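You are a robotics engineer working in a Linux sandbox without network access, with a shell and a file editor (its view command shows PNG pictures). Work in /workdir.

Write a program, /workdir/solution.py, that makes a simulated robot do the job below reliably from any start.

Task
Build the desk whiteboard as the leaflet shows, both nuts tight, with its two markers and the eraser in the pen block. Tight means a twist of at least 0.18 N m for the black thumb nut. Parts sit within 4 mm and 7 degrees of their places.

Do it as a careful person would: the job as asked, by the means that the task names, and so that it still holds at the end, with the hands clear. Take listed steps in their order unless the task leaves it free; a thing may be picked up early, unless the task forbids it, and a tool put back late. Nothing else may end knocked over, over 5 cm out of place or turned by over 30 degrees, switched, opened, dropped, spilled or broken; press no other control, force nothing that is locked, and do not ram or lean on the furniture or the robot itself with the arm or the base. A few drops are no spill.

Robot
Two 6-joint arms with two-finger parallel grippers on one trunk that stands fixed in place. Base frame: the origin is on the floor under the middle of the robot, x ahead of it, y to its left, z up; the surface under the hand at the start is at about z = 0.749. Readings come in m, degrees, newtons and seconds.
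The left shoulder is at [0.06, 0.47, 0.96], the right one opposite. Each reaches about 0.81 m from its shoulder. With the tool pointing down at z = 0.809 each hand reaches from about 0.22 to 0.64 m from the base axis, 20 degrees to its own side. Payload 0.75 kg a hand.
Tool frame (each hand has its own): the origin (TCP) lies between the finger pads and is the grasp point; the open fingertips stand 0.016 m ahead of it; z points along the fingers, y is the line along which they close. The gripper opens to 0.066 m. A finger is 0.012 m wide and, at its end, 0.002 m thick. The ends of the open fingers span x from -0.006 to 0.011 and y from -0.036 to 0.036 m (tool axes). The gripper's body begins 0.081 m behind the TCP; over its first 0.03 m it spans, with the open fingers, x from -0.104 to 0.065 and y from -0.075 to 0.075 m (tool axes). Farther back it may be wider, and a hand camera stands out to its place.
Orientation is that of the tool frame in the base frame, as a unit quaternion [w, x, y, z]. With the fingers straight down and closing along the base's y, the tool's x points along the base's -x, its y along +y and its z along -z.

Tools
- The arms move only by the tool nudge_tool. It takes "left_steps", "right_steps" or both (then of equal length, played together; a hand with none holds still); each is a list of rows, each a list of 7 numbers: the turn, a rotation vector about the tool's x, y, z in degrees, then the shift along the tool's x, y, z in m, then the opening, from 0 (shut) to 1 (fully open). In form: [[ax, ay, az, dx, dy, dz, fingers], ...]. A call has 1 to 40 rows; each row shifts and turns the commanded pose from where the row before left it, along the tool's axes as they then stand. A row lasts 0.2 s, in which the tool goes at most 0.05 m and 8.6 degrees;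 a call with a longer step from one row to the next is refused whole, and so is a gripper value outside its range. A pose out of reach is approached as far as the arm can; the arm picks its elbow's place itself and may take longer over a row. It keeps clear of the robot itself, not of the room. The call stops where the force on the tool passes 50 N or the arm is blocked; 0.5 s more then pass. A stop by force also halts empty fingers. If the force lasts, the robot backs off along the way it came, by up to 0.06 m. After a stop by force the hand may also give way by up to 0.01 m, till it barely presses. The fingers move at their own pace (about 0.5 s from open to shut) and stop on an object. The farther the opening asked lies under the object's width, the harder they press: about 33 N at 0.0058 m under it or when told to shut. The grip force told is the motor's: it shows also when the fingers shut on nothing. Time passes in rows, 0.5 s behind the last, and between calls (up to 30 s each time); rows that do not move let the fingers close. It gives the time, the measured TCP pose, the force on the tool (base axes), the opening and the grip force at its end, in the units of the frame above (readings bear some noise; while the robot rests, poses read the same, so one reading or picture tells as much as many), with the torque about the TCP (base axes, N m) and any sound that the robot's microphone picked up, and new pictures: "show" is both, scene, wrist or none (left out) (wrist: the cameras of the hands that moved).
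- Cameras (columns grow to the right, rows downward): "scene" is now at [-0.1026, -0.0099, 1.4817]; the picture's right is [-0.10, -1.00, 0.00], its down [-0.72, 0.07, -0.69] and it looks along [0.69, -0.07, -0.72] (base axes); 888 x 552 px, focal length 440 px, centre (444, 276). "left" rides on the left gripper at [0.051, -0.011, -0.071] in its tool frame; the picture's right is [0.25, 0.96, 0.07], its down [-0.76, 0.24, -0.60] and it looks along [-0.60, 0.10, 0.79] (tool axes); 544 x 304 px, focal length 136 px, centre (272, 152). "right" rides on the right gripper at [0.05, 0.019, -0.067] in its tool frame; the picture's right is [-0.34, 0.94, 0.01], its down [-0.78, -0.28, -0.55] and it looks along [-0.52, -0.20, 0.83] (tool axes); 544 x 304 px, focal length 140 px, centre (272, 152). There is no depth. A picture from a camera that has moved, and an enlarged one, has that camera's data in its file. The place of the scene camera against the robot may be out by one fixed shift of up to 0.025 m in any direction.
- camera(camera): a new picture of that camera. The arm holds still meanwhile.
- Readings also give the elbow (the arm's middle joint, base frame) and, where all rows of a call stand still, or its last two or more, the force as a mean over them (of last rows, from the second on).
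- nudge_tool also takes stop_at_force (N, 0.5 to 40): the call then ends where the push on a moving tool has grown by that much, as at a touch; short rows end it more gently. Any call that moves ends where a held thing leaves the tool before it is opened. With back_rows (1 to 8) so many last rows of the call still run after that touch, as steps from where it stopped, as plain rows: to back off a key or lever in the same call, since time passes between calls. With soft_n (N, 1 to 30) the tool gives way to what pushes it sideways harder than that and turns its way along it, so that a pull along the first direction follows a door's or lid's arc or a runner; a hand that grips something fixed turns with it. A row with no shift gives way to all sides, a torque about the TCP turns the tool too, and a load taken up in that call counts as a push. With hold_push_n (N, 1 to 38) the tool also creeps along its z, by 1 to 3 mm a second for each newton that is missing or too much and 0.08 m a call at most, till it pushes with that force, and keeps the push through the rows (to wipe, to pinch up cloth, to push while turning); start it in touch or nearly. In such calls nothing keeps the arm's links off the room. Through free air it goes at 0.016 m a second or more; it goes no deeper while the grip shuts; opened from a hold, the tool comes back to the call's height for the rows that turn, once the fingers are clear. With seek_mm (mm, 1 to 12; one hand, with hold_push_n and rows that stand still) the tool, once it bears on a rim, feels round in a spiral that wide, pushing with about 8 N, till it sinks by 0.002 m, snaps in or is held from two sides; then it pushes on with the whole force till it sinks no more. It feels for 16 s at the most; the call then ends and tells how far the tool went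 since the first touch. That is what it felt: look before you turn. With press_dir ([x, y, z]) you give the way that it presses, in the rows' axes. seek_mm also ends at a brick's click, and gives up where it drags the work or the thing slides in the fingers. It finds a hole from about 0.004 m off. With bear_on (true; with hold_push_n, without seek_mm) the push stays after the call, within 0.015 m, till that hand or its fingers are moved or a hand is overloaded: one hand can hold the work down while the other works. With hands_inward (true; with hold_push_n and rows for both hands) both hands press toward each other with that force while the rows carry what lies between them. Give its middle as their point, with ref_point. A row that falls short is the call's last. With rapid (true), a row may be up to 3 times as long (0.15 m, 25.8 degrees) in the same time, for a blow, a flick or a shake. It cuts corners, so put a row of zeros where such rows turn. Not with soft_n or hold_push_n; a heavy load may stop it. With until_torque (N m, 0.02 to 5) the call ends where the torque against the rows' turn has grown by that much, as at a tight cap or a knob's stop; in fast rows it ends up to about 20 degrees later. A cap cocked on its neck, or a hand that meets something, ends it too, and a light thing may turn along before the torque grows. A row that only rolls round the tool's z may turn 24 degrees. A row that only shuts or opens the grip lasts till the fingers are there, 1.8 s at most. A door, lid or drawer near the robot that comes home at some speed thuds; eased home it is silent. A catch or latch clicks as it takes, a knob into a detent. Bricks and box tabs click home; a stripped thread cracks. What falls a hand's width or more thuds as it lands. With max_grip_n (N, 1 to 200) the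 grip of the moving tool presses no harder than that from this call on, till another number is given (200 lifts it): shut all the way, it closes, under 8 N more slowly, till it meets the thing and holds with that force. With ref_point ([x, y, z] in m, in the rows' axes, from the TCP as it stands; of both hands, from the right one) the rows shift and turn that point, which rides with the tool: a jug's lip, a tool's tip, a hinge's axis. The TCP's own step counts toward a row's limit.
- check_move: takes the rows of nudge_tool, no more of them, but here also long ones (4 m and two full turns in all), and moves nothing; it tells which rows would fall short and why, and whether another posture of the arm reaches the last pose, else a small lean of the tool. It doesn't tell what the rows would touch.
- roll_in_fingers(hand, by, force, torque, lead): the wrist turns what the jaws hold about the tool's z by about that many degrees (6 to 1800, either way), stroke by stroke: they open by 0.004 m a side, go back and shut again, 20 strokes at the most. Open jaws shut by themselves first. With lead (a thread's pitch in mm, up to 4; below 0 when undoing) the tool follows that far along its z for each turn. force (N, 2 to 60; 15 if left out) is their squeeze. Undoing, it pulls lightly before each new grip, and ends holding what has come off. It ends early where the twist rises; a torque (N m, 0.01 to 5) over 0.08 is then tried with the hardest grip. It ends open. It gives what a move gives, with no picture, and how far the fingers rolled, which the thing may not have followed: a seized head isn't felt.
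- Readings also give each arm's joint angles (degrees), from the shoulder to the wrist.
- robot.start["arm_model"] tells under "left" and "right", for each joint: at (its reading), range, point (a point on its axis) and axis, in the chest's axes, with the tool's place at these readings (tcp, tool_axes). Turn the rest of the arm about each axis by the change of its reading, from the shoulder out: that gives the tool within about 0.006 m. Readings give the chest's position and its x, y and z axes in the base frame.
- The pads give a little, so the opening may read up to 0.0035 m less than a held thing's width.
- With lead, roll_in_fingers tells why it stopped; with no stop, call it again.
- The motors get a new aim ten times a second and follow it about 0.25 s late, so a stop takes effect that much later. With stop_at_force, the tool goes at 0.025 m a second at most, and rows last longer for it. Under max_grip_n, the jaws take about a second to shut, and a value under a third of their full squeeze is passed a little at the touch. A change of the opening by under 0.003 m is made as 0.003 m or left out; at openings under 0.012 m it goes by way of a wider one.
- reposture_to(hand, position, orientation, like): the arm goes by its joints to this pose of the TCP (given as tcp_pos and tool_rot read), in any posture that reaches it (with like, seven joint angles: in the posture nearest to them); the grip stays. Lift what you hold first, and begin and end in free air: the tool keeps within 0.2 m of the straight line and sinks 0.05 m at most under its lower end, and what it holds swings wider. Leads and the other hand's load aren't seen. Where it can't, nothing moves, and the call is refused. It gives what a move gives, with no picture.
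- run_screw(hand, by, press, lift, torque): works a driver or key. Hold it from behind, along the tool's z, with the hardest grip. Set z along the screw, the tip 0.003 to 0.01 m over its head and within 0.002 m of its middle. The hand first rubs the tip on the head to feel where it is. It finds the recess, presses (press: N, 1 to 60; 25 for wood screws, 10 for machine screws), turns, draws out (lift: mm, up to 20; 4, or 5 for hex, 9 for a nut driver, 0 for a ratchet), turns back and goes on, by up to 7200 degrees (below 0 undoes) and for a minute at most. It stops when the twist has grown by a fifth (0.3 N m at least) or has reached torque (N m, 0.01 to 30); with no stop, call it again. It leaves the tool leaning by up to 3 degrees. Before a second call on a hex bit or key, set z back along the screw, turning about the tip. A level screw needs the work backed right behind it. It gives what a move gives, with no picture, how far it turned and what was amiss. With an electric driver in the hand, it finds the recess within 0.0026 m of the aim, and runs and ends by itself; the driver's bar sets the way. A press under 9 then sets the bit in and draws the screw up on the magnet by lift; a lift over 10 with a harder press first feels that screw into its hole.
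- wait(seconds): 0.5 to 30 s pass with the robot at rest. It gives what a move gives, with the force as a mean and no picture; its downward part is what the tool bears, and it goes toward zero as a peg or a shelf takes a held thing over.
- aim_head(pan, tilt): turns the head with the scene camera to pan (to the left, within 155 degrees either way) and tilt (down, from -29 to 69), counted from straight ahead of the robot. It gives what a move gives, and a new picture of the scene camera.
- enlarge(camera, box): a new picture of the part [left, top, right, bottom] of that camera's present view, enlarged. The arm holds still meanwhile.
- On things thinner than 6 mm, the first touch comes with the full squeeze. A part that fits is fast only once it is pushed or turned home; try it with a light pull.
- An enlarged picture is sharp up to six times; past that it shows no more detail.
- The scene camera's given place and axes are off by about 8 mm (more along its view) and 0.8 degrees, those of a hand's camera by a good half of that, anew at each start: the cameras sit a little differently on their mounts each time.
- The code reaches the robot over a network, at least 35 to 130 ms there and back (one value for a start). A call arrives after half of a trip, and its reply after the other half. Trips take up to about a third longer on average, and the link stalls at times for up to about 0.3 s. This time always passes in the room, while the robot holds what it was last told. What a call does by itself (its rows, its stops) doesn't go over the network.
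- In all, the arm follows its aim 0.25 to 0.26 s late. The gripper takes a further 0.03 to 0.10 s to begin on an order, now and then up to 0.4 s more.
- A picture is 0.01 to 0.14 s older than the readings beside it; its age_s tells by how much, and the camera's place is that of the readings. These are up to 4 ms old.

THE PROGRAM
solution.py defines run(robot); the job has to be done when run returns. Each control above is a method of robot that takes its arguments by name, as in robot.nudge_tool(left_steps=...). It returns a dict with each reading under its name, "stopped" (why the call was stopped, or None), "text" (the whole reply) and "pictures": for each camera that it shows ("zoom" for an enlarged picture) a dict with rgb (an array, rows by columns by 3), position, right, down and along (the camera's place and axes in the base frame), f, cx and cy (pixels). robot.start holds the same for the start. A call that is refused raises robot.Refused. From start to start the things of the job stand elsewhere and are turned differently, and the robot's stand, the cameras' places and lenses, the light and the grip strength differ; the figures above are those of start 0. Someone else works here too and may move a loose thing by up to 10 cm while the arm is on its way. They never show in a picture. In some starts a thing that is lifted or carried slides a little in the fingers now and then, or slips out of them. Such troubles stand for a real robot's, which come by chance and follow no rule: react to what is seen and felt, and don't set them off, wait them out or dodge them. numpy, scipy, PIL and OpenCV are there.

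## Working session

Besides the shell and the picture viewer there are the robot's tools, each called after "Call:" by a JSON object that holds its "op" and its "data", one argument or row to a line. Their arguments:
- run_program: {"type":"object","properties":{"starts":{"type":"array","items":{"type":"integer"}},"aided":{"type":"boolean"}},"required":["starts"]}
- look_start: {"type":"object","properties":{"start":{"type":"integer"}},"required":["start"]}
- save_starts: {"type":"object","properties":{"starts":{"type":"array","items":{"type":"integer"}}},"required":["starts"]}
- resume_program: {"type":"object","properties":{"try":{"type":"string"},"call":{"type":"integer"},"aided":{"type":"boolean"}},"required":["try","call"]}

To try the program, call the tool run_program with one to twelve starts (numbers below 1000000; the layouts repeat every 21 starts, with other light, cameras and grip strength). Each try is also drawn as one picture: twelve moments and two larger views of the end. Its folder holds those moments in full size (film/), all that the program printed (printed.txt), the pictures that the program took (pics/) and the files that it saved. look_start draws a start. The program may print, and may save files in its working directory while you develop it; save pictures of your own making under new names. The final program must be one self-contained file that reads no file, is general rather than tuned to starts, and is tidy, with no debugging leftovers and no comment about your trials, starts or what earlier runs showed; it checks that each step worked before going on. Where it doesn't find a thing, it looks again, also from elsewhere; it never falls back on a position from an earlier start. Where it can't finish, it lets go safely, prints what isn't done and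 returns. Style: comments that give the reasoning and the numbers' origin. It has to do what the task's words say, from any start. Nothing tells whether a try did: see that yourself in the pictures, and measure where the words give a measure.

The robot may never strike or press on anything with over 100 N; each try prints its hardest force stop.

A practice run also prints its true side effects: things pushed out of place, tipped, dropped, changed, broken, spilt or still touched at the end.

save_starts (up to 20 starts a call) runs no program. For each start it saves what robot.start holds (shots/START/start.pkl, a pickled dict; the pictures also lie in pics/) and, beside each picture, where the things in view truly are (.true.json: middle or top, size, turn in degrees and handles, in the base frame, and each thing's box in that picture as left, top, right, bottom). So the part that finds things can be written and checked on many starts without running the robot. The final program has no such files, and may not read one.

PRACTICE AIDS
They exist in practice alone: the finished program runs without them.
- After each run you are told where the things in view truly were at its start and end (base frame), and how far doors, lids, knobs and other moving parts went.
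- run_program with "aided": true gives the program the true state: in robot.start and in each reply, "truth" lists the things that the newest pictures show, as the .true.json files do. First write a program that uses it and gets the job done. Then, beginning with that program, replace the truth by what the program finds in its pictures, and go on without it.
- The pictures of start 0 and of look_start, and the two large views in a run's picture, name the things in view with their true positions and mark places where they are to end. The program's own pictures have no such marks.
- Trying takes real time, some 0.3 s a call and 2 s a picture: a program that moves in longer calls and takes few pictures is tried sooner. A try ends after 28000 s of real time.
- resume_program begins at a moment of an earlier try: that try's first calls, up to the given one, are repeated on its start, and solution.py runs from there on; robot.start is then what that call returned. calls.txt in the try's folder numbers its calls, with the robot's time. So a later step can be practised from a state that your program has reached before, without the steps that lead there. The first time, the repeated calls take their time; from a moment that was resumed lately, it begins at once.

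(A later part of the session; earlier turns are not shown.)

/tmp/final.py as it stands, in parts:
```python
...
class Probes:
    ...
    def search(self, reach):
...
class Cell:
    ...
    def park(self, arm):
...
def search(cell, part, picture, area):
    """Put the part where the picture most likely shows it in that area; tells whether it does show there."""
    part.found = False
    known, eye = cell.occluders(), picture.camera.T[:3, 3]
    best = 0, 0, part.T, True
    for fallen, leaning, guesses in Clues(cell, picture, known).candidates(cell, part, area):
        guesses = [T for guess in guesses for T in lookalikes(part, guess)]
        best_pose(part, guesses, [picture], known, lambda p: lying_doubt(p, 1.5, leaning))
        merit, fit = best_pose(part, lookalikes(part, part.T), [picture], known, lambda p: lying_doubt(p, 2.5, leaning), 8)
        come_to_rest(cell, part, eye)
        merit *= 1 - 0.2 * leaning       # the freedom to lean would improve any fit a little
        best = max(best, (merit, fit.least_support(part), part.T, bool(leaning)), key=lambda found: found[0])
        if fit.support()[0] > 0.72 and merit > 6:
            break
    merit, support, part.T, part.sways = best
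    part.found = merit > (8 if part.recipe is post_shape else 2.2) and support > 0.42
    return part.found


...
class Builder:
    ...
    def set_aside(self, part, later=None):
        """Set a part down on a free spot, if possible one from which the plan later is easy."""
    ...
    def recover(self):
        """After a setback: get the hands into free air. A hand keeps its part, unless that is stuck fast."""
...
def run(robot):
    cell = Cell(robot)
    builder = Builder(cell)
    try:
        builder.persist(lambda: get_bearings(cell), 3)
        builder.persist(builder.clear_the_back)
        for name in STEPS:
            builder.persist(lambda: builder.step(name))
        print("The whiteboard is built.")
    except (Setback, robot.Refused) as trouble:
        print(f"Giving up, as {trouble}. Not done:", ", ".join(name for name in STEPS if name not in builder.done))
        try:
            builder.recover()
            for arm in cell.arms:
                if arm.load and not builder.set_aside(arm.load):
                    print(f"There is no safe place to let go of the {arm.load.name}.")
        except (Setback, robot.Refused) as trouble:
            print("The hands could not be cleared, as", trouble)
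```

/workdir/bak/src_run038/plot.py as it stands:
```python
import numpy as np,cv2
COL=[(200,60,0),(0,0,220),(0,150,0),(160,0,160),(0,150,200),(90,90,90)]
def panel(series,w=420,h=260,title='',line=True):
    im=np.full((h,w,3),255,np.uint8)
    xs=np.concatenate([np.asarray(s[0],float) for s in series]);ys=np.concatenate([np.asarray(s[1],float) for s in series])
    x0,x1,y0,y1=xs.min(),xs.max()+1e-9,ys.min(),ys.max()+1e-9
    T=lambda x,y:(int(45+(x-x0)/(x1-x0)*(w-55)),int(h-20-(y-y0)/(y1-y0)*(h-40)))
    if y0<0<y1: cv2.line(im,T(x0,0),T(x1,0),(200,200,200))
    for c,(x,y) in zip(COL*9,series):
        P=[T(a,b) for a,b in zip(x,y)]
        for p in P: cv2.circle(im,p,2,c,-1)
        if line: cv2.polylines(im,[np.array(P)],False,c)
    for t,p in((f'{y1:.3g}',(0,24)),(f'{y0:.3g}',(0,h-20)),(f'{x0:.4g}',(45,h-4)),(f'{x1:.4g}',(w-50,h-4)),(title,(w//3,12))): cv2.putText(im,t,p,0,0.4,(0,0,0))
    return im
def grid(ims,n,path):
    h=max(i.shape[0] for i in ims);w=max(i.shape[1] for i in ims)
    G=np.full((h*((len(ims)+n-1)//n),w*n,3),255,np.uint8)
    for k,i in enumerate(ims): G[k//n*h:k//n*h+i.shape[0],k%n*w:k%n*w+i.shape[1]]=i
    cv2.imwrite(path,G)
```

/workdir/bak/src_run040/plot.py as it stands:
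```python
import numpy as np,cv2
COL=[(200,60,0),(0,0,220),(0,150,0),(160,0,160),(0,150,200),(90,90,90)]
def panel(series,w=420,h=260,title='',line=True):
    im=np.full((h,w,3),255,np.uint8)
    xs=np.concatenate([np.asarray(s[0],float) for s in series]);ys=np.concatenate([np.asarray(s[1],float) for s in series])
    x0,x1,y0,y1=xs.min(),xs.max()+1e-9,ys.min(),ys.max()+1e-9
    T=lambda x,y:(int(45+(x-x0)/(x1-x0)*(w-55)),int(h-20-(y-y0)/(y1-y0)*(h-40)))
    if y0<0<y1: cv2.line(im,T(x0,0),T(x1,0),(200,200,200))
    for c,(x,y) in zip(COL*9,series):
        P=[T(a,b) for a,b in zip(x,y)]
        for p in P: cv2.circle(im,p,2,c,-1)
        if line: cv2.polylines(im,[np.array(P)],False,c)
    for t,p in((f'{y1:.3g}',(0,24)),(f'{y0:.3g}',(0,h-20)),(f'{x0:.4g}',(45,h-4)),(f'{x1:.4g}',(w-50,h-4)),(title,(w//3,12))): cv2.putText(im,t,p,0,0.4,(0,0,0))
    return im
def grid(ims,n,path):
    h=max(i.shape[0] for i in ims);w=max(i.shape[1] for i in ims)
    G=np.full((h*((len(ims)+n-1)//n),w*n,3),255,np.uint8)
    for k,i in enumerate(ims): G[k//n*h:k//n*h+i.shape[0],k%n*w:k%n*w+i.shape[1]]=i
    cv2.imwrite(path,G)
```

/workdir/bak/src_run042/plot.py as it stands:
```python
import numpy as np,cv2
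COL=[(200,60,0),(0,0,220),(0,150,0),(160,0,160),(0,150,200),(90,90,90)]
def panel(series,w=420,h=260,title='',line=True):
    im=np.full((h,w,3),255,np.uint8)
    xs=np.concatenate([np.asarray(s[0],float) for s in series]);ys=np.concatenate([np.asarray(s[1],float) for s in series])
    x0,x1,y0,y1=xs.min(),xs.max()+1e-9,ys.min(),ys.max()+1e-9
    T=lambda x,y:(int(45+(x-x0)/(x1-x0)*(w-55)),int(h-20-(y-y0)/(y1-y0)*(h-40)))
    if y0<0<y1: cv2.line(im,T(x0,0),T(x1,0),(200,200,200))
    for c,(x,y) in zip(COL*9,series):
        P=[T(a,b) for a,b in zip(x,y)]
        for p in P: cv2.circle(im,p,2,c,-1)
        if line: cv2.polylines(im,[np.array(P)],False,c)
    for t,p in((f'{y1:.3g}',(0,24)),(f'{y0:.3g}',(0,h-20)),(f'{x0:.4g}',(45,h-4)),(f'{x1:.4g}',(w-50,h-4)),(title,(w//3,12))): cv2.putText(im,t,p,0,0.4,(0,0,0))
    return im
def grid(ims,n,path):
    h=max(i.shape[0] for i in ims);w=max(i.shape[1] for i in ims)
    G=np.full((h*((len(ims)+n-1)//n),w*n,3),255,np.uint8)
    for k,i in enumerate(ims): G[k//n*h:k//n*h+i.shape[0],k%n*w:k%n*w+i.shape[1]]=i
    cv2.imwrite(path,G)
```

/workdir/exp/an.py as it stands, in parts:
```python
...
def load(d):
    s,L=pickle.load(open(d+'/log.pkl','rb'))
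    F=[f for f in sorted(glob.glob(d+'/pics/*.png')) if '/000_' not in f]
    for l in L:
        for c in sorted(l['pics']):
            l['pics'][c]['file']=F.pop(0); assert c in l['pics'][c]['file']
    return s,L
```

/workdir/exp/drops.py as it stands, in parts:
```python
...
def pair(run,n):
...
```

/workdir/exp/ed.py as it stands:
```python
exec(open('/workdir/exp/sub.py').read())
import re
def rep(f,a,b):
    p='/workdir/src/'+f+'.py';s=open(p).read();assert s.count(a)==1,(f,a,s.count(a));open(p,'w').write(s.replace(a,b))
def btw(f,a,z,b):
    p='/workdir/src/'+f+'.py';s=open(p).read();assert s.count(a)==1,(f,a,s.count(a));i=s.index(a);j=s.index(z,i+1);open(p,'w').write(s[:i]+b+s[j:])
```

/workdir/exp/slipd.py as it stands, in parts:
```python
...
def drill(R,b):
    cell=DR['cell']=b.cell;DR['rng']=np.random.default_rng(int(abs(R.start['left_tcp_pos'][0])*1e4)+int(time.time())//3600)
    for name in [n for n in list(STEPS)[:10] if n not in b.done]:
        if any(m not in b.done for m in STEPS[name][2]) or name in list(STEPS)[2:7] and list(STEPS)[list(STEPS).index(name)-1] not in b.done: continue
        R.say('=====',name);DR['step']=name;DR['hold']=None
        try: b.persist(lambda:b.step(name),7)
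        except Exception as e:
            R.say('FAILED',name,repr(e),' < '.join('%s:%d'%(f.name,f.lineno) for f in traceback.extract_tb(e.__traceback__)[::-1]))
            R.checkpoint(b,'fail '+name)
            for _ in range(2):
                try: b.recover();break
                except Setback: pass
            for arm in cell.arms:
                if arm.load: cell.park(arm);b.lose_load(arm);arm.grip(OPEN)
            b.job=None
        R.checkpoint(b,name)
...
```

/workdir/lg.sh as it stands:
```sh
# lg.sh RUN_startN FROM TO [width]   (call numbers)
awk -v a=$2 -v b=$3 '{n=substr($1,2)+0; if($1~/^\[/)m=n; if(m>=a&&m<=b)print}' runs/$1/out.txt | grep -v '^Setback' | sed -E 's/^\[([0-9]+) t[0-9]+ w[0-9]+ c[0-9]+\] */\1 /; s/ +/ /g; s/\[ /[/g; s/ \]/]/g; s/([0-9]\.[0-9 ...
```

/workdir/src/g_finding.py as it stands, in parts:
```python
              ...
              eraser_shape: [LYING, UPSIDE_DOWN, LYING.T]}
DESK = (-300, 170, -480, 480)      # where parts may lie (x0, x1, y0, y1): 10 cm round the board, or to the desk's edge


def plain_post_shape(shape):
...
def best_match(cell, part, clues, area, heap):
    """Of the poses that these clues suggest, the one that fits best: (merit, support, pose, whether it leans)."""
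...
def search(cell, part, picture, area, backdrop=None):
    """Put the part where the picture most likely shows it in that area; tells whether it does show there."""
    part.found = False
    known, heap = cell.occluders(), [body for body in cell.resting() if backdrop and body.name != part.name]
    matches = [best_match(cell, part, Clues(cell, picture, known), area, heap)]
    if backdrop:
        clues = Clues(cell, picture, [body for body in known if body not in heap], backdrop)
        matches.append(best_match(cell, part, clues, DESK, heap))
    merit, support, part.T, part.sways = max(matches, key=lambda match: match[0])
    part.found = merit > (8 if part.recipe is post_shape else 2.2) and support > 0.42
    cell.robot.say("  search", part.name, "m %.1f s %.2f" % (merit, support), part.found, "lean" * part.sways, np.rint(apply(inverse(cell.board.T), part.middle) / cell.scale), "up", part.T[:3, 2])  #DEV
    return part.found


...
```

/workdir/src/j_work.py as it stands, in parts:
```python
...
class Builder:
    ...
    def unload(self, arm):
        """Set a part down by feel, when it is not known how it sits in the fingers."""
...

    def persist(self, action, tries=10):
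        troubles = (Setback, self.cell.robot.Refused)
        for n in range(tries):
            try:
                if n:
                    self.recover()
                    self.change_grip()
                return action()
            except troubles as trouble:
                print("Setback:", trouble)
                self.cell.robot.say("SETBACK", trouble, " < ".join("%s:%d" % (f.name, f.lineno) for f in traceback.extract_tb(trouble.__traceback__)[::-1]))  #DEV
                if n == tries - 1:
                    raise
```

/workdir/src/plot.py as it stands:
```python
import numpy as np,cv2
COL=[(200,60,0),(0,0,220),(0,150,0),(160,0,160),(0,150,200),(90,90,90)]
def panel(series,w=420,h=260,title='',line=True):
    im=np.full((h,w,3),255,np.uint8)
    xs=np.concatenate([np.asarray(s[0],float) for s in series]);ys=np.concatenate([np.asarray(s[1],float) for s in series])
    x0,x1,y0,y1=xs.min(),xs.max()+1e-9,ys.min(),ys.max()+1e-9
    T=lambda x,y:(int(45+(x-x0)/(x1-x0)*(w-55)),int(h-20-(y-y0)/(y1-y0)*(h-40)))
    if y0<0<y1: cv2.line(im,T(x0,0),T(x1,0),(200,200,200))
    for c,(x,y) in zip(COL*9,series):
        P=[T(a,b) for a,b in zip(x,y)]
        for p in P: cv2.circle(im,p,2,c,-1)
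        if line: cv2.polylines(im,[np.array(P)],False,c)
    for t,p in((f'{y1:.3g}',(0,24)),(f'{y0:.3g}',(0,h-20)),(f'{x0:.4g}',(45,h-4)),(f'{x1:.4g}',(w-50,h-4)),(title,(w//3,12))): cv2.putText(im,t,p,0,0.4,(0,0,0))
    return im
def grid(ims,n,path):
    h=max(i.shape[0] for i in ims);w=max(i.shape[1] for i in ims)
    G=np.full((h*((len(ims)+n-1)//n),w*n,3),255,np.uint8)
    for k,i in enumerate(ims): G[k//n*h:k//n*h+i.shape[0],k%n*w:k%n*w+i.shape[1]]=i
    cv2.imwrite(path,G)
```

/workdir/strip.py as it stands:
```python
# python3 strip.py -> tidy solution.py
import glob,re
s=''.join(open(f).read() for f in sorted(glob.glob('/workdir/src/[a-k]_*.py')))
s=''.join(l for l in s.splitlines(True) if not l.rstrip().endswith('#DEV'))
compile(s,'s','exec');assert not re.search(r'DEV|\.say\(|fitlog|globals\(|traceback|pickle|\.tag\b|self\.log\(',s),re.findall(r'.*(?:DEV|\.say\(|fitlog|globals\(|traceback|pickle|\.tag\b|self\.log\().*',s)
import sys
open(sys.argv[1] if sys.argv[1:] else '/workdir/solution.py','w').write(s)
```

```bash
cd /workdir && python3 - <<'E'
exec(open('/workdir/exp/ed.py').read())
rep('g_finding',"matches.append(best_match(cell, part, clues, DESK, heap))","matches.append(best_match(cell, part, clues, FAR_DESK, heap))")
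rep('g_finding',"or to the desk's edge\n","or to the desk's edge\nFAR_DESK = (-300, 190, -520, 640)  # and where they may bounce and roll to when they fall\n")
E
cat exp/r6.py | tail -14; OMP_NUM_THREADS=1 timeout 560 python3 exp/r6.py post '042_*' 2>&1 | cut -c1-220 | tail -30
```

```text
for run,n,st,kind in drops(*sys.argv[2:3]):
    if kind.split()[-1] not in sys.argv[1].split(','): continue
    b,part,A,B,tt=pair(run,n);cell=b.cell
    if tt and tt[0]['centre'][2]>.95: continue
    part.backdrop=cell.backdrop=Backdrop(A)
    for p in cell.parts:
        if not p.found and p is not part: p.parent=None
    TRACE.clear();t0=time.time();look_over(cell,B);t1=time.time()
    fit=Fit([B],[part],cell.occluders(),{},tries=1,spacing=4)
    c=np.array(tt[0]['centre'])*1e3 if tt else part.middle
    print(run[9:],n,kind,part.found,'err',np.rint(part.middle-c) if tt else '-','tilt %.0f/%s'%(math.acos(np.clip(part.T[2,2],-1,1))/DEG,tt and tt[0]['tilt']),'%.2f %.2f'%(fit.support()[0],fit.least_support(part)),'%.0fs'%(t1-t0),' '.join('%s%s%.0f'%('H'*t[1],'l'*t[0],t[2]) for t in TRACE),flush=True)
    im=np.pad(draw(fit,B),((300,300),(300,300),(0,0)));u,v=np.clip(B.project(c)[0].astype(int),0,B.size)+300;im=cv2.resize(im[v-190:v+190,u-190:u+190],(300,300),interpolation=cv2.INTER_AREA)
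    cv2.putText(im,'%s/%d'%(run[9:],n),(5,20),0,.6,(255,0,0),2);ims.append(im)
grid(ims,6,'/workdir/v/p_%s.png'%sys.argv[1][:4])
102 203 post True err - tilt 5/[] 0.67 0.56 8s 14 l16 6 l3
102 286 post True err [ 1. -1.  1.] tilt 89/91 0.83 0.71 10s 20 Hl19 4 l3 12 l10 Hl2 Hl27
Traceback (most recent call last):
  File "/workdir/exp/r6.py", line 7, in <module>
    b,part,A,B,tt=pair(run,n);cell=b.cell
                  ~~~~^^^^^^^
  File "<string>", line 27, in pair
IndexError: list index out of range
```

```bash
cd /workdir && grep -n "FAR_DESK" src/*.py | cut -c1-120; grep -n "closest" src/f_cell.py | cut -c1-140; python3 - <<'E'
s=open('/workdir/exp/r6.py').read()
if 'except Exception' not in s:
    s=s.replace("    b,part,A,B,tt=pair(run,n);cell=b.cell\n","    try: b,part,A,B,tt=pair(run,n);cell=b.cell\n    except Exception as e: print(run,n,'skip',e);continue\n")
    open('/workdir/exp/r6.py','w').write(s)
E
OMP_NUM_THREADS=1 timeout 560 python3 exp/r6.py post '042_*' 2>&1 | cut -c1-220 | tail -30
```

```text
src/g_finding.py:27:FAR_DESK = (-300, 190, -520, 640)  # and where they may bounce and roll to when they fall
src/g_finding.py:283:        matches.append(best_match(cell, part, clues, FAR_DESK, heap))
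265:        least, closest = min(0, slack(ends).min() - 1), min(0, own_room(ends, arm.load).min() - 1)
272:                    and own_room(q, arm.load).min() > closest)
102 203 post True err - tilt 5/[] 0.67 0.56 8s 14 l16 6 l3
102 286 post True err [ 1. -1.  1.] tilt 89/91 0.83 0.71 11s 20 Hl19 4 l3 12 l10 Hl2 Hl27
042_start112 121 skip list index out of range
119 153 post True err [ -31.  163. -104.] tilt 90/3 0.54 0.35 7s -7 l2 11 l9 Hl-3 Hl3
119 532 post True err [3. 5. 0.] tilt 0/0 0.75 0.57 3s 49 Hl42
125 169 post True err [-2. -0. -3.] tilt 92/92 0.86 0.79 9s 15 l12 Hl14 -3 l2 10 l10 Hl28
133 120 post True err [ 5. -3.  1.] tilt 0/0 0.81 0.72 4s 39 Hl4 Hl6
133 211 post True err [4. 2. 4.] tilt 98/102 0.75 0.62 10s 36 Hl9 -2 l-5 6 l10 Hl30
90 117 post True err - tilt 2/[] 0.87 0.79 5s 10 l45
90 207 post True err [-5. -2.  2.] tilt 89/90 0.71 0.68 14s 21 l17 Hl18 14 l12 Hl13 -14 l-4 6 l24 Hl17
95 114 post True err [-0. -2.  2.] tilt 90/91 0.73 0.64 7s -9 l-0 20 Hl6 Hl16
96 175 post True err [-2.  5. -8.] tilt 90/91 0.75 0.66 8s -2 l3 22 Hl3 Hl18
```

```bash
cd /workdir && for a in "133 209 621" "118 223 407" "119 151 485"; do set -- $a; echo "== $1"; sh lg.sh 042_start$1 $2 $3 125 | grep -A1 ' foot \|inspect\|True\|!!' | grep -v 'spot\|usual\|survey look\| foot \|^--\|crept' | head -16; done
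```

```text
== 133
221 gone bar 0.3 194 0.29
221 search bar m 36.1 s 0.7 True [-65. 185. 16.] up [-0. -0. 1.]
221 search post m 18.6 s 0.4 False lean [-91. 344. 29.] up [0.0 1. -0.0]
288 search post m 18.0 s 0.4 False lean [-92. 345. 29.] up [0.0 1. -0.0]
359 search post m 15.8 s 0.3 False lean [-92. 348. 29.] up [0.0 1. -0.0]
422 gone rail 0.4 137 0.36
422 search rail m 19.8 s 0.6 True [-71. 256. 17.] up [-0. -0. 1.]
422 search post m 18.3 s 0.4 False lean [-91. 345. 28.] up [0.0 1. -0.0]
467 search post m 8.8 s 0.5 True [-88. -351. 9.] up [-0.9 -0.3 0.]
476 fit inspect post sup 0.3 366 [-29, -49, -26, -34] least 0.188 hand 0.471 [1.7 -0.7 -5.2 158.4 66.1 -0.5]
476 search post m 0.1 s 0.5 False lean [-51. -346. 109.] up [-0.0 0. 1.]
476 fit inspect post sup 0.4 339 [-26, -17, -18, -22, -28, -5] least 0.257 hand 0.507 [-0.2 1.5 -8.0 158.9 66.2 -0.3]
476 fit inspect post sup 0.4 324 [3, -7, -7, -51] least 0.319 hand 0.523 [0.1 3.3 -10.6 155.5 65.0 -0.4]
499 search post m 18.1 s 0.4 False lean [-92. 345. 29.] up [0.0 1. -0.0]
567 search post m 18.2 s 0.4 False lean [-92. 344. 29.] up [0.0 1. -0.0]
== 118
236 search post m 14.9 s 0.2 False lean [106. 206. 7.] up [0.1 -1. -0.0]
247 !! nudge_tool ['heard: thud']
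299 search post m 3.0 s 0.4 False lean [-352. -248. 8.] up [0.6 -0.7 -0.1]
366 search post m 11.9 s 0.6 True [113. 215. -0.] up [0.0 -1. -0.]
375 fit inspect post sup 0.4 425 [6, 7, -26, -36] least 0.404 hand 0.323 [4.0 0.4 -1.4 6.1 -71.2 0.2]
375 search post m 21.8 s 0.5 True lean [108. 214. 7.] up [0.0 -1. -0.]
375 search post m 7.5 s 0.3 False lean [130. 214. 7.] up [0.0 -1. 0.0]
375 fit inspect post sup 0.5 412 [3, 5, -20, -21, 3, 14, 1, -5, 0, -4] least 0.418 hand 0.382 [10.5 1.2 -8.5 6.4 -67.5 0.3]
375 fit inspect post sup 0.5 400 [15, -26, -29, 24] least 0.381 hand 0.446 [11.1 1.1 -9.0 -1.8 22.0 0.3]
375 SETBACK the post is not where it was seen inspect:1945 < fetch:2931 < step:2969 < <lambda>:3255 < persist:3056
385 search post m 14.5 s 0.4 True lean [129. 129. 8.] up [-0.1 0.9 0.0]
385 SETBACK no hand's camera gets near enough look_at:1901 < inspect:1913 < fetch:2931 < step:2969 < <lambda>:3255 < persist:
393 SETBACK no hand's camera gets near enough look_at:1901 < inspect:1913 < fetch:2931 < step:2969 < <lambda>:3255 < persist:
407 fit inspect post sup 0.4 532 [-2, -10, -24, -16] least 0.269 hand 0.306 [-2.8 -2.5 3.0 -0.9 -3.5 -1.4]
407 search post m 16.3 s 0.2 False lean [104. 125. 8.] up [-0.1 0.9 0.0]
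407 fit inspect post sup 0.4 497 [-4, -6, -1, -1, 1, -2] least 0.358 hand 0.292 [-19.3 -7.4 19.1 0.2 -1.2 0.1]
== 119
164 search post m 5.9 s 0.4 False lean [21. 510. 6.] up [-0.0 1. -0.0]
235 search post m 24.3 s 0.5 True lean [21. 357. 106.] up [0.3 -0. 0.9]
244 fit inspect post sup 0.4 308 [-9, -30, -11, 0] least 0.293 hand 0.224 [-3.1 -1.3 0.2 -29.8 1.2 -84.9]
244 search post m 5.8 s 0.3 False lean [51. 378. 12.] up [-0.9 -0.3 -0.0]
244 fit inspect post sup 0.5 495 [-11, -15, 8, 3, 17, 7] least 0.294 hand 0.240 [-31.8 -12.7 23.9 -0.2 1.9 1.2]
244 fit inspect post sup 0.6 350 [23, -9, -11, 44] least 0.419 hand 0.328 [-38.4 -14.9 25.8 -31.3 2.5 -82.6]
244 SETBACK the post is not where it was seen inspect:1945 < fetch:2931 < step:2969 < <lambda>:3255 < persist:3056
253 search post m 2.8 s 0.3 False lean [131. 418. 7.] up [0.9 0.3 0.0]
320 search post m 3.2 s 0.3 False lean [53. 376. 33.] up [0.9 0.3 -0.0]
401 search post m 22.6 s 0.7 True lean [22. 357. 106.] up [0.3 -0. 0.9]
478 search post m 13.8 s 0.5 True lean [-60. 137. 125.] up [0.0 -0.0 1.]
485 fit inspect post sup 0.3 502 [-47, -54, -59, -75] least 0.228 hand 0.164 [-9.3 -2.9 7.8 0.1 -0.1 -0.4]
485 search post m 10.2 s 0.5 True lean [-53. 135. 125.] up [0.0 -0.0 1.]
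485 search post m 5.0 s 0.6 False lean [-36. 143. 125.] up [0.1 0.0 0.9]
485 fit inspect post sup 0.4 376 [-8, -8, -54, -46, -72, -54, -44, -43, -58, -57] least 0.250 hand 0.285 [17.9 2.5 -16.0 0.3 
485 fit inspect post sup 0.4 309 [-2, -15, -32, -19] least 0.317 hand 0.332 [17.8 2.4 -16.2 0.0 1.5 -0.3]
```

View /workdir/v/p_post.png

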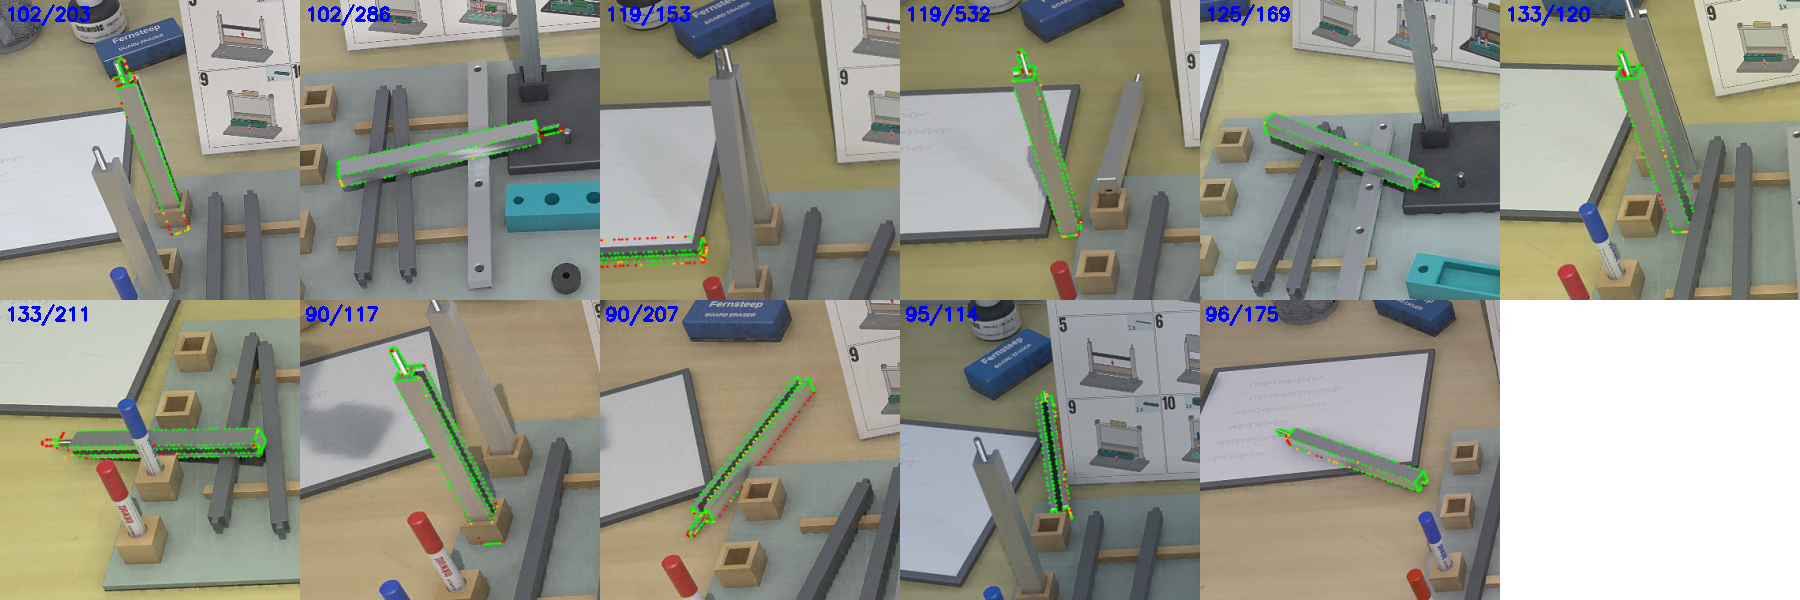

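```bash
cd /workdir && python3 - <<'E'
exec(open('/workdir/exp/ed.py').read())
rep('g_finding',"    part.found = merit > (8 if part.recipe is post_shape else 2.2) and support > 0.42\n",
"""    # What has fallen among other things is partly hidden by them; a closer look will confirm it or not.
    part.found = merit > (8 if part.recipe is post_shape else 2.2) and support > (0.33 if backdrop and merit > 15 else 0.42)
""")
rep('k_run',"""        try:
            builder.recover()
            for arm in cell.arms:
                if arm.load and not builder.set_aside(arm.load):
                    print(f"There is no safe place to let go of the {arm.load.name}.")
        except""","""        try:
            builder.persist(builder.clear_hands, 4)
        except""")
rep('j_work',"    def persist(self, action, tries=10):\n","""    def clear_hands(self):
        self.recover()
        for arm in self.cell.arms:
            if arm.load and not self.set_aside(arm.load):
                self.unload(arm)
            self.cell.park(arm)

    def persist(self, action, tries=10):
""")
E
python3 strip.py /tmp/final.py; wc /tmp/final.py; sed -n 1,258p src/a_geometry.py
```

```text
  3038  19951 154439 /tmp/final.py
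import collections
import itertools
import math

import cv2
import numpy as np
from scipy.spatial.transform import Rotation

cv2.setNumThreads(1)

# ----------------------------------------------------------------------------
# Geometry. Lengths are in mm and angles in radians, except at the robot's
# interface. A pose is a 4x4 matrix; a twist is (shift, rotation vector) in
# world axes, about the origin of the pose that it is applied to.
# ----------------------------------------------------------------------------
DEG = math.pi / 180
EX, EY, EZ = np.eye(3)


def rx(a):
    c, s = math.cos(a), math.sin(a)
    return np.array([[1.0, 0, 0], [0, c, -s], [0, s, c]])


def ry(a):
    c, s = math.cos(a), math.sin(a)
    return np.array([[c, 0, s], [0, 1.0, 0], [-s, 0, c]])


def rz(a):
    c, s = math.cos(a), math.sin(a)
    return np.array([[c, -s, 0], [s, c, 0], [0, 0, 1.0]])


def rotation(v):
    return cv2.Rodrigues(np.asarray(v, float))[0]


def rotation_vector(R):
    return Rotation.from_matrix(R).as_rotvec()


def unit(v):
    return v / (np.linalg.norm(v, axis=-1, keepdims=True) + 1e-12)


def norm(v):
    return float(np.linalg.norm(v))


def best_of(cost):
    return np.unravel_index(np.argmin(cost), cost.shape)


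def pose(p=(0, 0, 0), R=None):
    T = np.eye(4)
    T[:3, 3] = p
    if R is not None:
        T[:3, :3] = R
    return T


def poses(p, R):
    T = np.zeros(R.shape[:-2] + (4, 4))
    T[..., :3, :3], T[..., :3, 3], T[..., 3, 3] = R, p, 1
    return T


def inverse(T):
    return np.linalg.inv(T)


def apply(T, points):
    return np.asarray(points) @ T[:3, :3].T + T[:3, 3]


def shifted(T, by):
    return poses(T[..., :3, 3] + by, T[..., :3, :3])


def back(T, by=42.0):
    """A tool pose drawn back along the fingers; after 42 mm their tips clear any of the parts."""
    return shifted(T, -by * T[..., :3, 2])


def up(T, by):
    return shifted(T, by * EZ)


def twisted(T, twist):
    return pose(T[:3, 3] + twist[:3], rotation(twist[3:]) @ T[:3, :3])


def twist_between(A, B):
    turn = rotation_vector(B[..., :3, :3] @ np.swapaxes(A[..., :3, :3], -1, -2))
    return np.concatenate([B[..., :3, 3] - A[..., :3, 3], turn], -1)


def turned_about(T, point, R):
    return pose(point + R @ (T[:3, 3] - point), R @ T[:3, :3])


def heading(T):
    return math.atan2(T[1, 0] - T[0, 1], T[0, 0] + T[1, 1])


def spread(mm, degrees):
    """Covariance of a twist from standard deviations (one for all axes, or three)."""
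    return np.diag(np.r_[np.ones(3) * mm, np.ones(3) * degrees * DEG] ** 2 + 1e-12)


def doubt_about(body, T, cov):
    """A covariance that is given in the frame T, as one of the body's twist."""
    R = T[:3, :3]
    A = np.block([[R, np.cross(R.T, body.T[:3, 3] - T[:3, 3]).T], [0 * R, R]])
    return A @ cov @ A.T


class Shape:
    """A thing as the cameras see it (short edge pieces) and as it takes up room (boxes, rods)."""

    PIECE = 1.5

    def __init__(self, scale=1.0):
        self.scale = scale
        self.pieces, self.boxes, self.rods = [], [], []

    def _add(self, points, along, reach, radius=0.0, sides=(EZ * 0, EZ * 0), share=1.0):
        # A piece: middle, direction, half length, radius of its rounding, the two faces
        # that the rounding joins, its number of siblings and a lot for thinning them out.
        n = len(points)
        lot = (0.618 * np.arange(n) + 0.1) % 1 / share
        s = self.scale
        self.pieces.append(np.column_stack([
            points * s, np.broadcast_to(along, (n, 3)), np.broadcast_to(reach, n) * s,
            np.full(n, radius * s), np.tile(np.r_[sides], (n, 1)), np.full(n, n), lot]))

    def edge(self, a, b, radius=0.0, sides=(EZ * 0, EZ * 0), share=1.0):
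        a, b = np.array(a, float), np.array(b, float)
        length = norm(b - a)
        n = max(1, int(length / self.PIECE - 0.5))
        t = (np.arange(n) + 1) / (n + 1)
        for r in ((radius, -radius) if radius else (0.0,)):
            self._add(a + t[:, None] * (b - a), (b - a) / length,
                      np.minimum(t, 1 - t) * length * 0.8, r, sides, share)

    def ring(self, x, y, z, radius):
        n = max(12, int(2 * math.pi * radius / self.PIECE))
        a = 2 * math.pi * np.arange(n) / n
        out = np.column_stack([np.cos(a), np.sin(a), 0 * a])
        self._add(radius * out + (x, y, z), np.cross(EZ, out), 0.2 * radius)

    def outline(self, corners, z):
        for a, b in zip(corners, corners[1:] + corners[:1]):
            self.edge((*a, z), (*b, z))

    def opening(self, x, y, z, wide, long):
        self.outline([(x + i * wide / 2, y + j * long / 2) for i, j in ((-1, -1), (1, -1), (1, 1), (-1, 1))], z)

    def slat(self, quarter, high, bevel):
        """The edges of a bar along y, from the corners in a quarter of its plan. Those that run along y are bevelled."""
        half = quarter + [(-x, y) for x, y in quarter[::-1]]
        plan = half + [(-x, -y) for x, y in half]
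        for (x, y), (u, v) in zip(plan, plan[1:] + plan[:1]):
            self.edge((x, y, bevel), (x, y, high - bevel))
            for inset, z in ((bevel, 0), (bevel, high), (0, bevel), (0, high - bevel))[:4 if x == u else 2]:
                self.edge((x - inset * np.sign(x), y, z), (u - inset * np.sign(u), v, z), share=0.5 if x == u else 1)

    def solid(self, x, y, z0, z1, wide, long, radius=0.0):
        self.boxes.append(np.array([x, y, (z0 + z1) / 2, wide / 2, long / 2, (z1 - z0) / 2, radius]) * self.scale)

    def box(self, x, y, z0, z1, wide, long, radius=0.0):
        self.solid(x, y, z0, z1, wide, long, radius)
        middle = np.array([x, y, (z0 + z1) / 2])
        half = np.diag([wide / 2 - radius, long / 2 - radius, (z1 - z0) / 2 - radius])
        for k, i, j in itertools.product(range(3), (-1, 1), (-1, 1)):
            u, v = i * half[(k + 1) % 3], j * half[(k + 2) % 3]
            self.edge(middle + u + v - half[k], middle + u + v + half[k], radius, (unit(u), unit(v)))

    def rod(self, x, y, z0, z1, radius, rings=(0, 1)):
        self.rods.append(np.array([x, y, z0, z1, radius]) * self.scale)
        self.edge((x, y, z0), (x, y, z1), radius)
        for k in rings:
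            self.ring(x, y, (z0, z1)[k], radius)

    def done(self):
        self.pieces = np.vstack(self.pieces) if self.pieces else np.zeros((0, 16))
        self.boxes = np.array(self.boxes).reshape(-1, 7)
        self.rods = np.array(self.rods).reshape(-1, 5)
        x, y, z0, z1, r = self.rods.T
        # Every solid as a box (middle, half sizes), for the coarser questions of room.
        self.hulls = np.vstack([self.boxes[:, :6], np.column_stack([x, y, (z0 + z1) / 2, r, r, (z1 - z0) / 2])])
        self.low = (self.hulls[:, :3] - self.hulls[:, 3:]).min(0)
        self.high = (self.hulls[:, :3] + self.hulls[:, 3:]).max(0)
        self.middle = (self.low + self.high) / 2
        self.corners = np.array(list(itertools.product(*zip(self.low, self.high))))
        return self

    def hides(self, eye, points, margin):
        """Which points (own frame) lie behind this shape from eye; margin grows the solids."""
        ray = points - eye
        ray[np.abs(ray) < 1e-9] = 1e-9

        def through(middle, half, ray):
            a, b = (middle - half - eye) / ray, (middle + half - eye) / ray
            return np.maximum(np.minimum(a, b).max(1), 0), np.minimum(np.maximum(a, b).min(1), 1)

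        near = np.flatnonzero(np.less(*through(self.middle, self.high - self.middle + 1 + abs(margin), ray)))
        hidden = np.zeros(len(points), bool)
        if not len(near):
            return hidden
        ray = ray[near]
        for box in self.boxes:
            if (np.abs(eye - box[:3]) > box[3:6] + 8).any():     # a camera's own housing hides nothing from it
                hidden[near] |= np.less(*through(box[:3], box[3:6] + margin - 0.33 * box[6], ray))
        for x, y, z0, z1, r in self.rods:
            enter, leave = through(np.array([x, y, (z0 + z1) / 2]), np.array([r, r, (z1 - z0) / 2]) + margin, ray)
            o = eye[:2] - (x, y)
            a, b = (ray[:, :2] ** 2).sum(1), ray[:, :2] @ o
            root = np.sqrt(np.maximum(b * b - a * (o @ o - (r + margin) ** 2), 0))
            hidden[near] |= np.maximum(enter, (-b - root) / a) < np.minimum(leave, (-b + root) / a)
        return hidden


class Body:
    """Something with a pose, possibly carried by another body. Cameras are bodies without a shape."""

    def __init__(self, name, shape=None, T=None, parent=None, margin=-0.06):
        self.name, self.shape, self.parent, self.margin = name, shape, parent, margin
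        self.local = np.eye(4) if T is None else T

    @property
    def T(self):
        return self.local if self.parent is None else self.parent.T @ self.local

    @T.setter
    def T(self, T):
        self.local = T if self.parent is None else inverse(self.parent.T) @ T

    @property
    def middle(self):
        return apply(self.T, self.shape.middle)

    def attach(self, parent):
        T = self.T
        self.parent = parent
        self.T = T

    def chain(self):
        return [self] + (self.parent.chain() if self.parent else [])


def corners(body):
    return apply(body.T, body.shape.corners)


def around(points, by):
    return np.vstack([np.reshape(points, (-1, 3)) + by * side * axis for axis in np.eye(3) for side in SIDES])
```

```bash
cd /workdir && cat > exp/lint.py <<'E'
import ast,builtins,re,sys,symtable,collections,tokenize,io
s=open(sys.argv[1]).read();t=ast.parse(s)
top=symtable.symtable(s,'s','exec');defined={x.get_name() for x in top.get_symbols() if x.is_assigned() or x.is_imported()}|set(dir(builtins))
def walk(st):
    for x in st.get_symbols():
        if x.is_global() and x.is_referenced() and x.get_name() not in defined: print('UNDEFINED',x.get_name(),st.get_name())
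    for c in st.get_children(): walk(c)
walk(top)
loads=collections.Counter(n.id for n in ast.walk(t) if isinstance(n,ast.Name) and isinstance(n.ctx,ast.Load))
attrs=collections.Counter(n.attr for n in ast.walk(t) if isinstance(n,ast.Attribute) and isinstance(n.ctx,ast.Load))
for x in top.get_symbols():
    if not loads[x.get_name()]: print('unused top',x.get_name())
for c in ast.walk(t):
    if isinstance(c,ast.ClassDef):
        for f in c.body:
            if isinstance(f,ast.FunctionDef) and not attrs[f.name] and not f.name.startswith('__'): print('unused method',c.name,f.name)
    if isinstance(c,ast.FunctionDef):
        L={n.id for n in ast.walk(c) if isinstance(n,ast.Name) and isinstance(n.ctx,ast.Load)}
        S={n.id for n in ast.walk(c) if isinstance(n,ast.Name) and isinstance(n.ctx,ast.Store)}|{a.arg for a in c.args.args}
        for n in S-L-{'_','self'}: print('unused local',c.name,n)
for a in {n.attr for n in ast.walk(t) if isinstance(n,ast.Attribute) and isinstance(n.ctx,ast.Store)}:
    if not attrs[a]: print('unused attr',a)
print('long lines',[(i+1,len(l)) for i,l in enumerate(s.splitlines()) if len(l)>132], 'over120',sum(len(l)>120 for l in s.splitlines()))
if sys.argv[2:]:
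    for k in tokenize.generate_tokens(io.StringIO(s).readline):
        if (k.type==tokenize.COMMENT or k.string.startswith('"""')) and re.search(r'\b(runs?|starts?|trials?|tries|try|seen|saw|showed|tested|test|observed|earlier|practice|fitted|measured|layouts?)\b',k.string,re.I): print(k.start[0],k.string[:150])
E
python3 exp/lint.py /tmp/final.py c; grep -n "print(" /tmp/final.py
```

```text
unused method Lens on_level
unused method Fit covariance
unused local arrive n
unused local occluders tool
unused local entry side
unused attr force
long lines [(2171, 135), (2783, 135)] over120 37
161 """The edges of a bar along y, from the corners in a quarter of its plan. Those that run along y are bevelled."""
263 # millimetres and degrees, so all that has to be exact is measured by laying
303 # the framing board's tones in it; measured when it shows
437 # Several bodies are seldom all guessed right at once: keep some as they are, and try the others anew.
447 """Moves the bodies in priors ({body: covariance}) till the shapes of seen match the pictures."""
505 # The kit, measured from enlarged pictures. All parts share one scale, a few
506 # percent off these figures, which is measured anew on the board. Each part's
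563 # the tongues that run in the grooves
650 # and ranges are those of robot.start["arm_model"].
737 # The gripper, measured from pictures and checked against the figures of the task.
852 """Joint-space corners from start to goal, or None.

    free(a, b) tells whether a straight leg is clear; exits(q) suggests first steps away from an 
897 # its command. Degrees per N m, degrees, degrees per N m: fitted to commands against readings, they
916 """A step did not work; the caller may try it another way."""
1138 """Shares of a way for about that many rows at full speed, with a soft start and end."""
1150 """Board pose, scale and each arm's errors, from where the cameras saw themselves against the board."""
1212 """The board has been pushed: against it, all that the cameras saw before has moved by this."""
1966 # a part is brought this high over where it goes in, and measured there
2202 # A long part is measured best when it lies across the scene camera's view.
2323 """Rails, cork and panel run down the grooves of both posts."""
2434 # N: the grip that runs a nut down; it slips before the twist could do harm
2448 # tries at fetching each part from behind the foot
2602 """Whether a slat's end has run down beside its groove. That prises the posts' tops over 10 mm apart."""
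2871 # An earlier try has left it on its way in, or in its place after all.
2895 """One try at a step of the leaflet, from where the last try has left it."""
2930 # What can't be fetched in three tries may still be had later, with fewer parts in the way.
3012 # Straight ahead the whole desk is in view; a second try looks from a little aside.
2999:                print("Setback:", trouble)
3032:        print("The whiteboard is built.")
3034:        print(f"Giving up, as {trouble}. Not done:", ", ".join(name for name in STEPS if name not in builder.done))
3038:            print("The hands could not be cleared, as", trouble)
```

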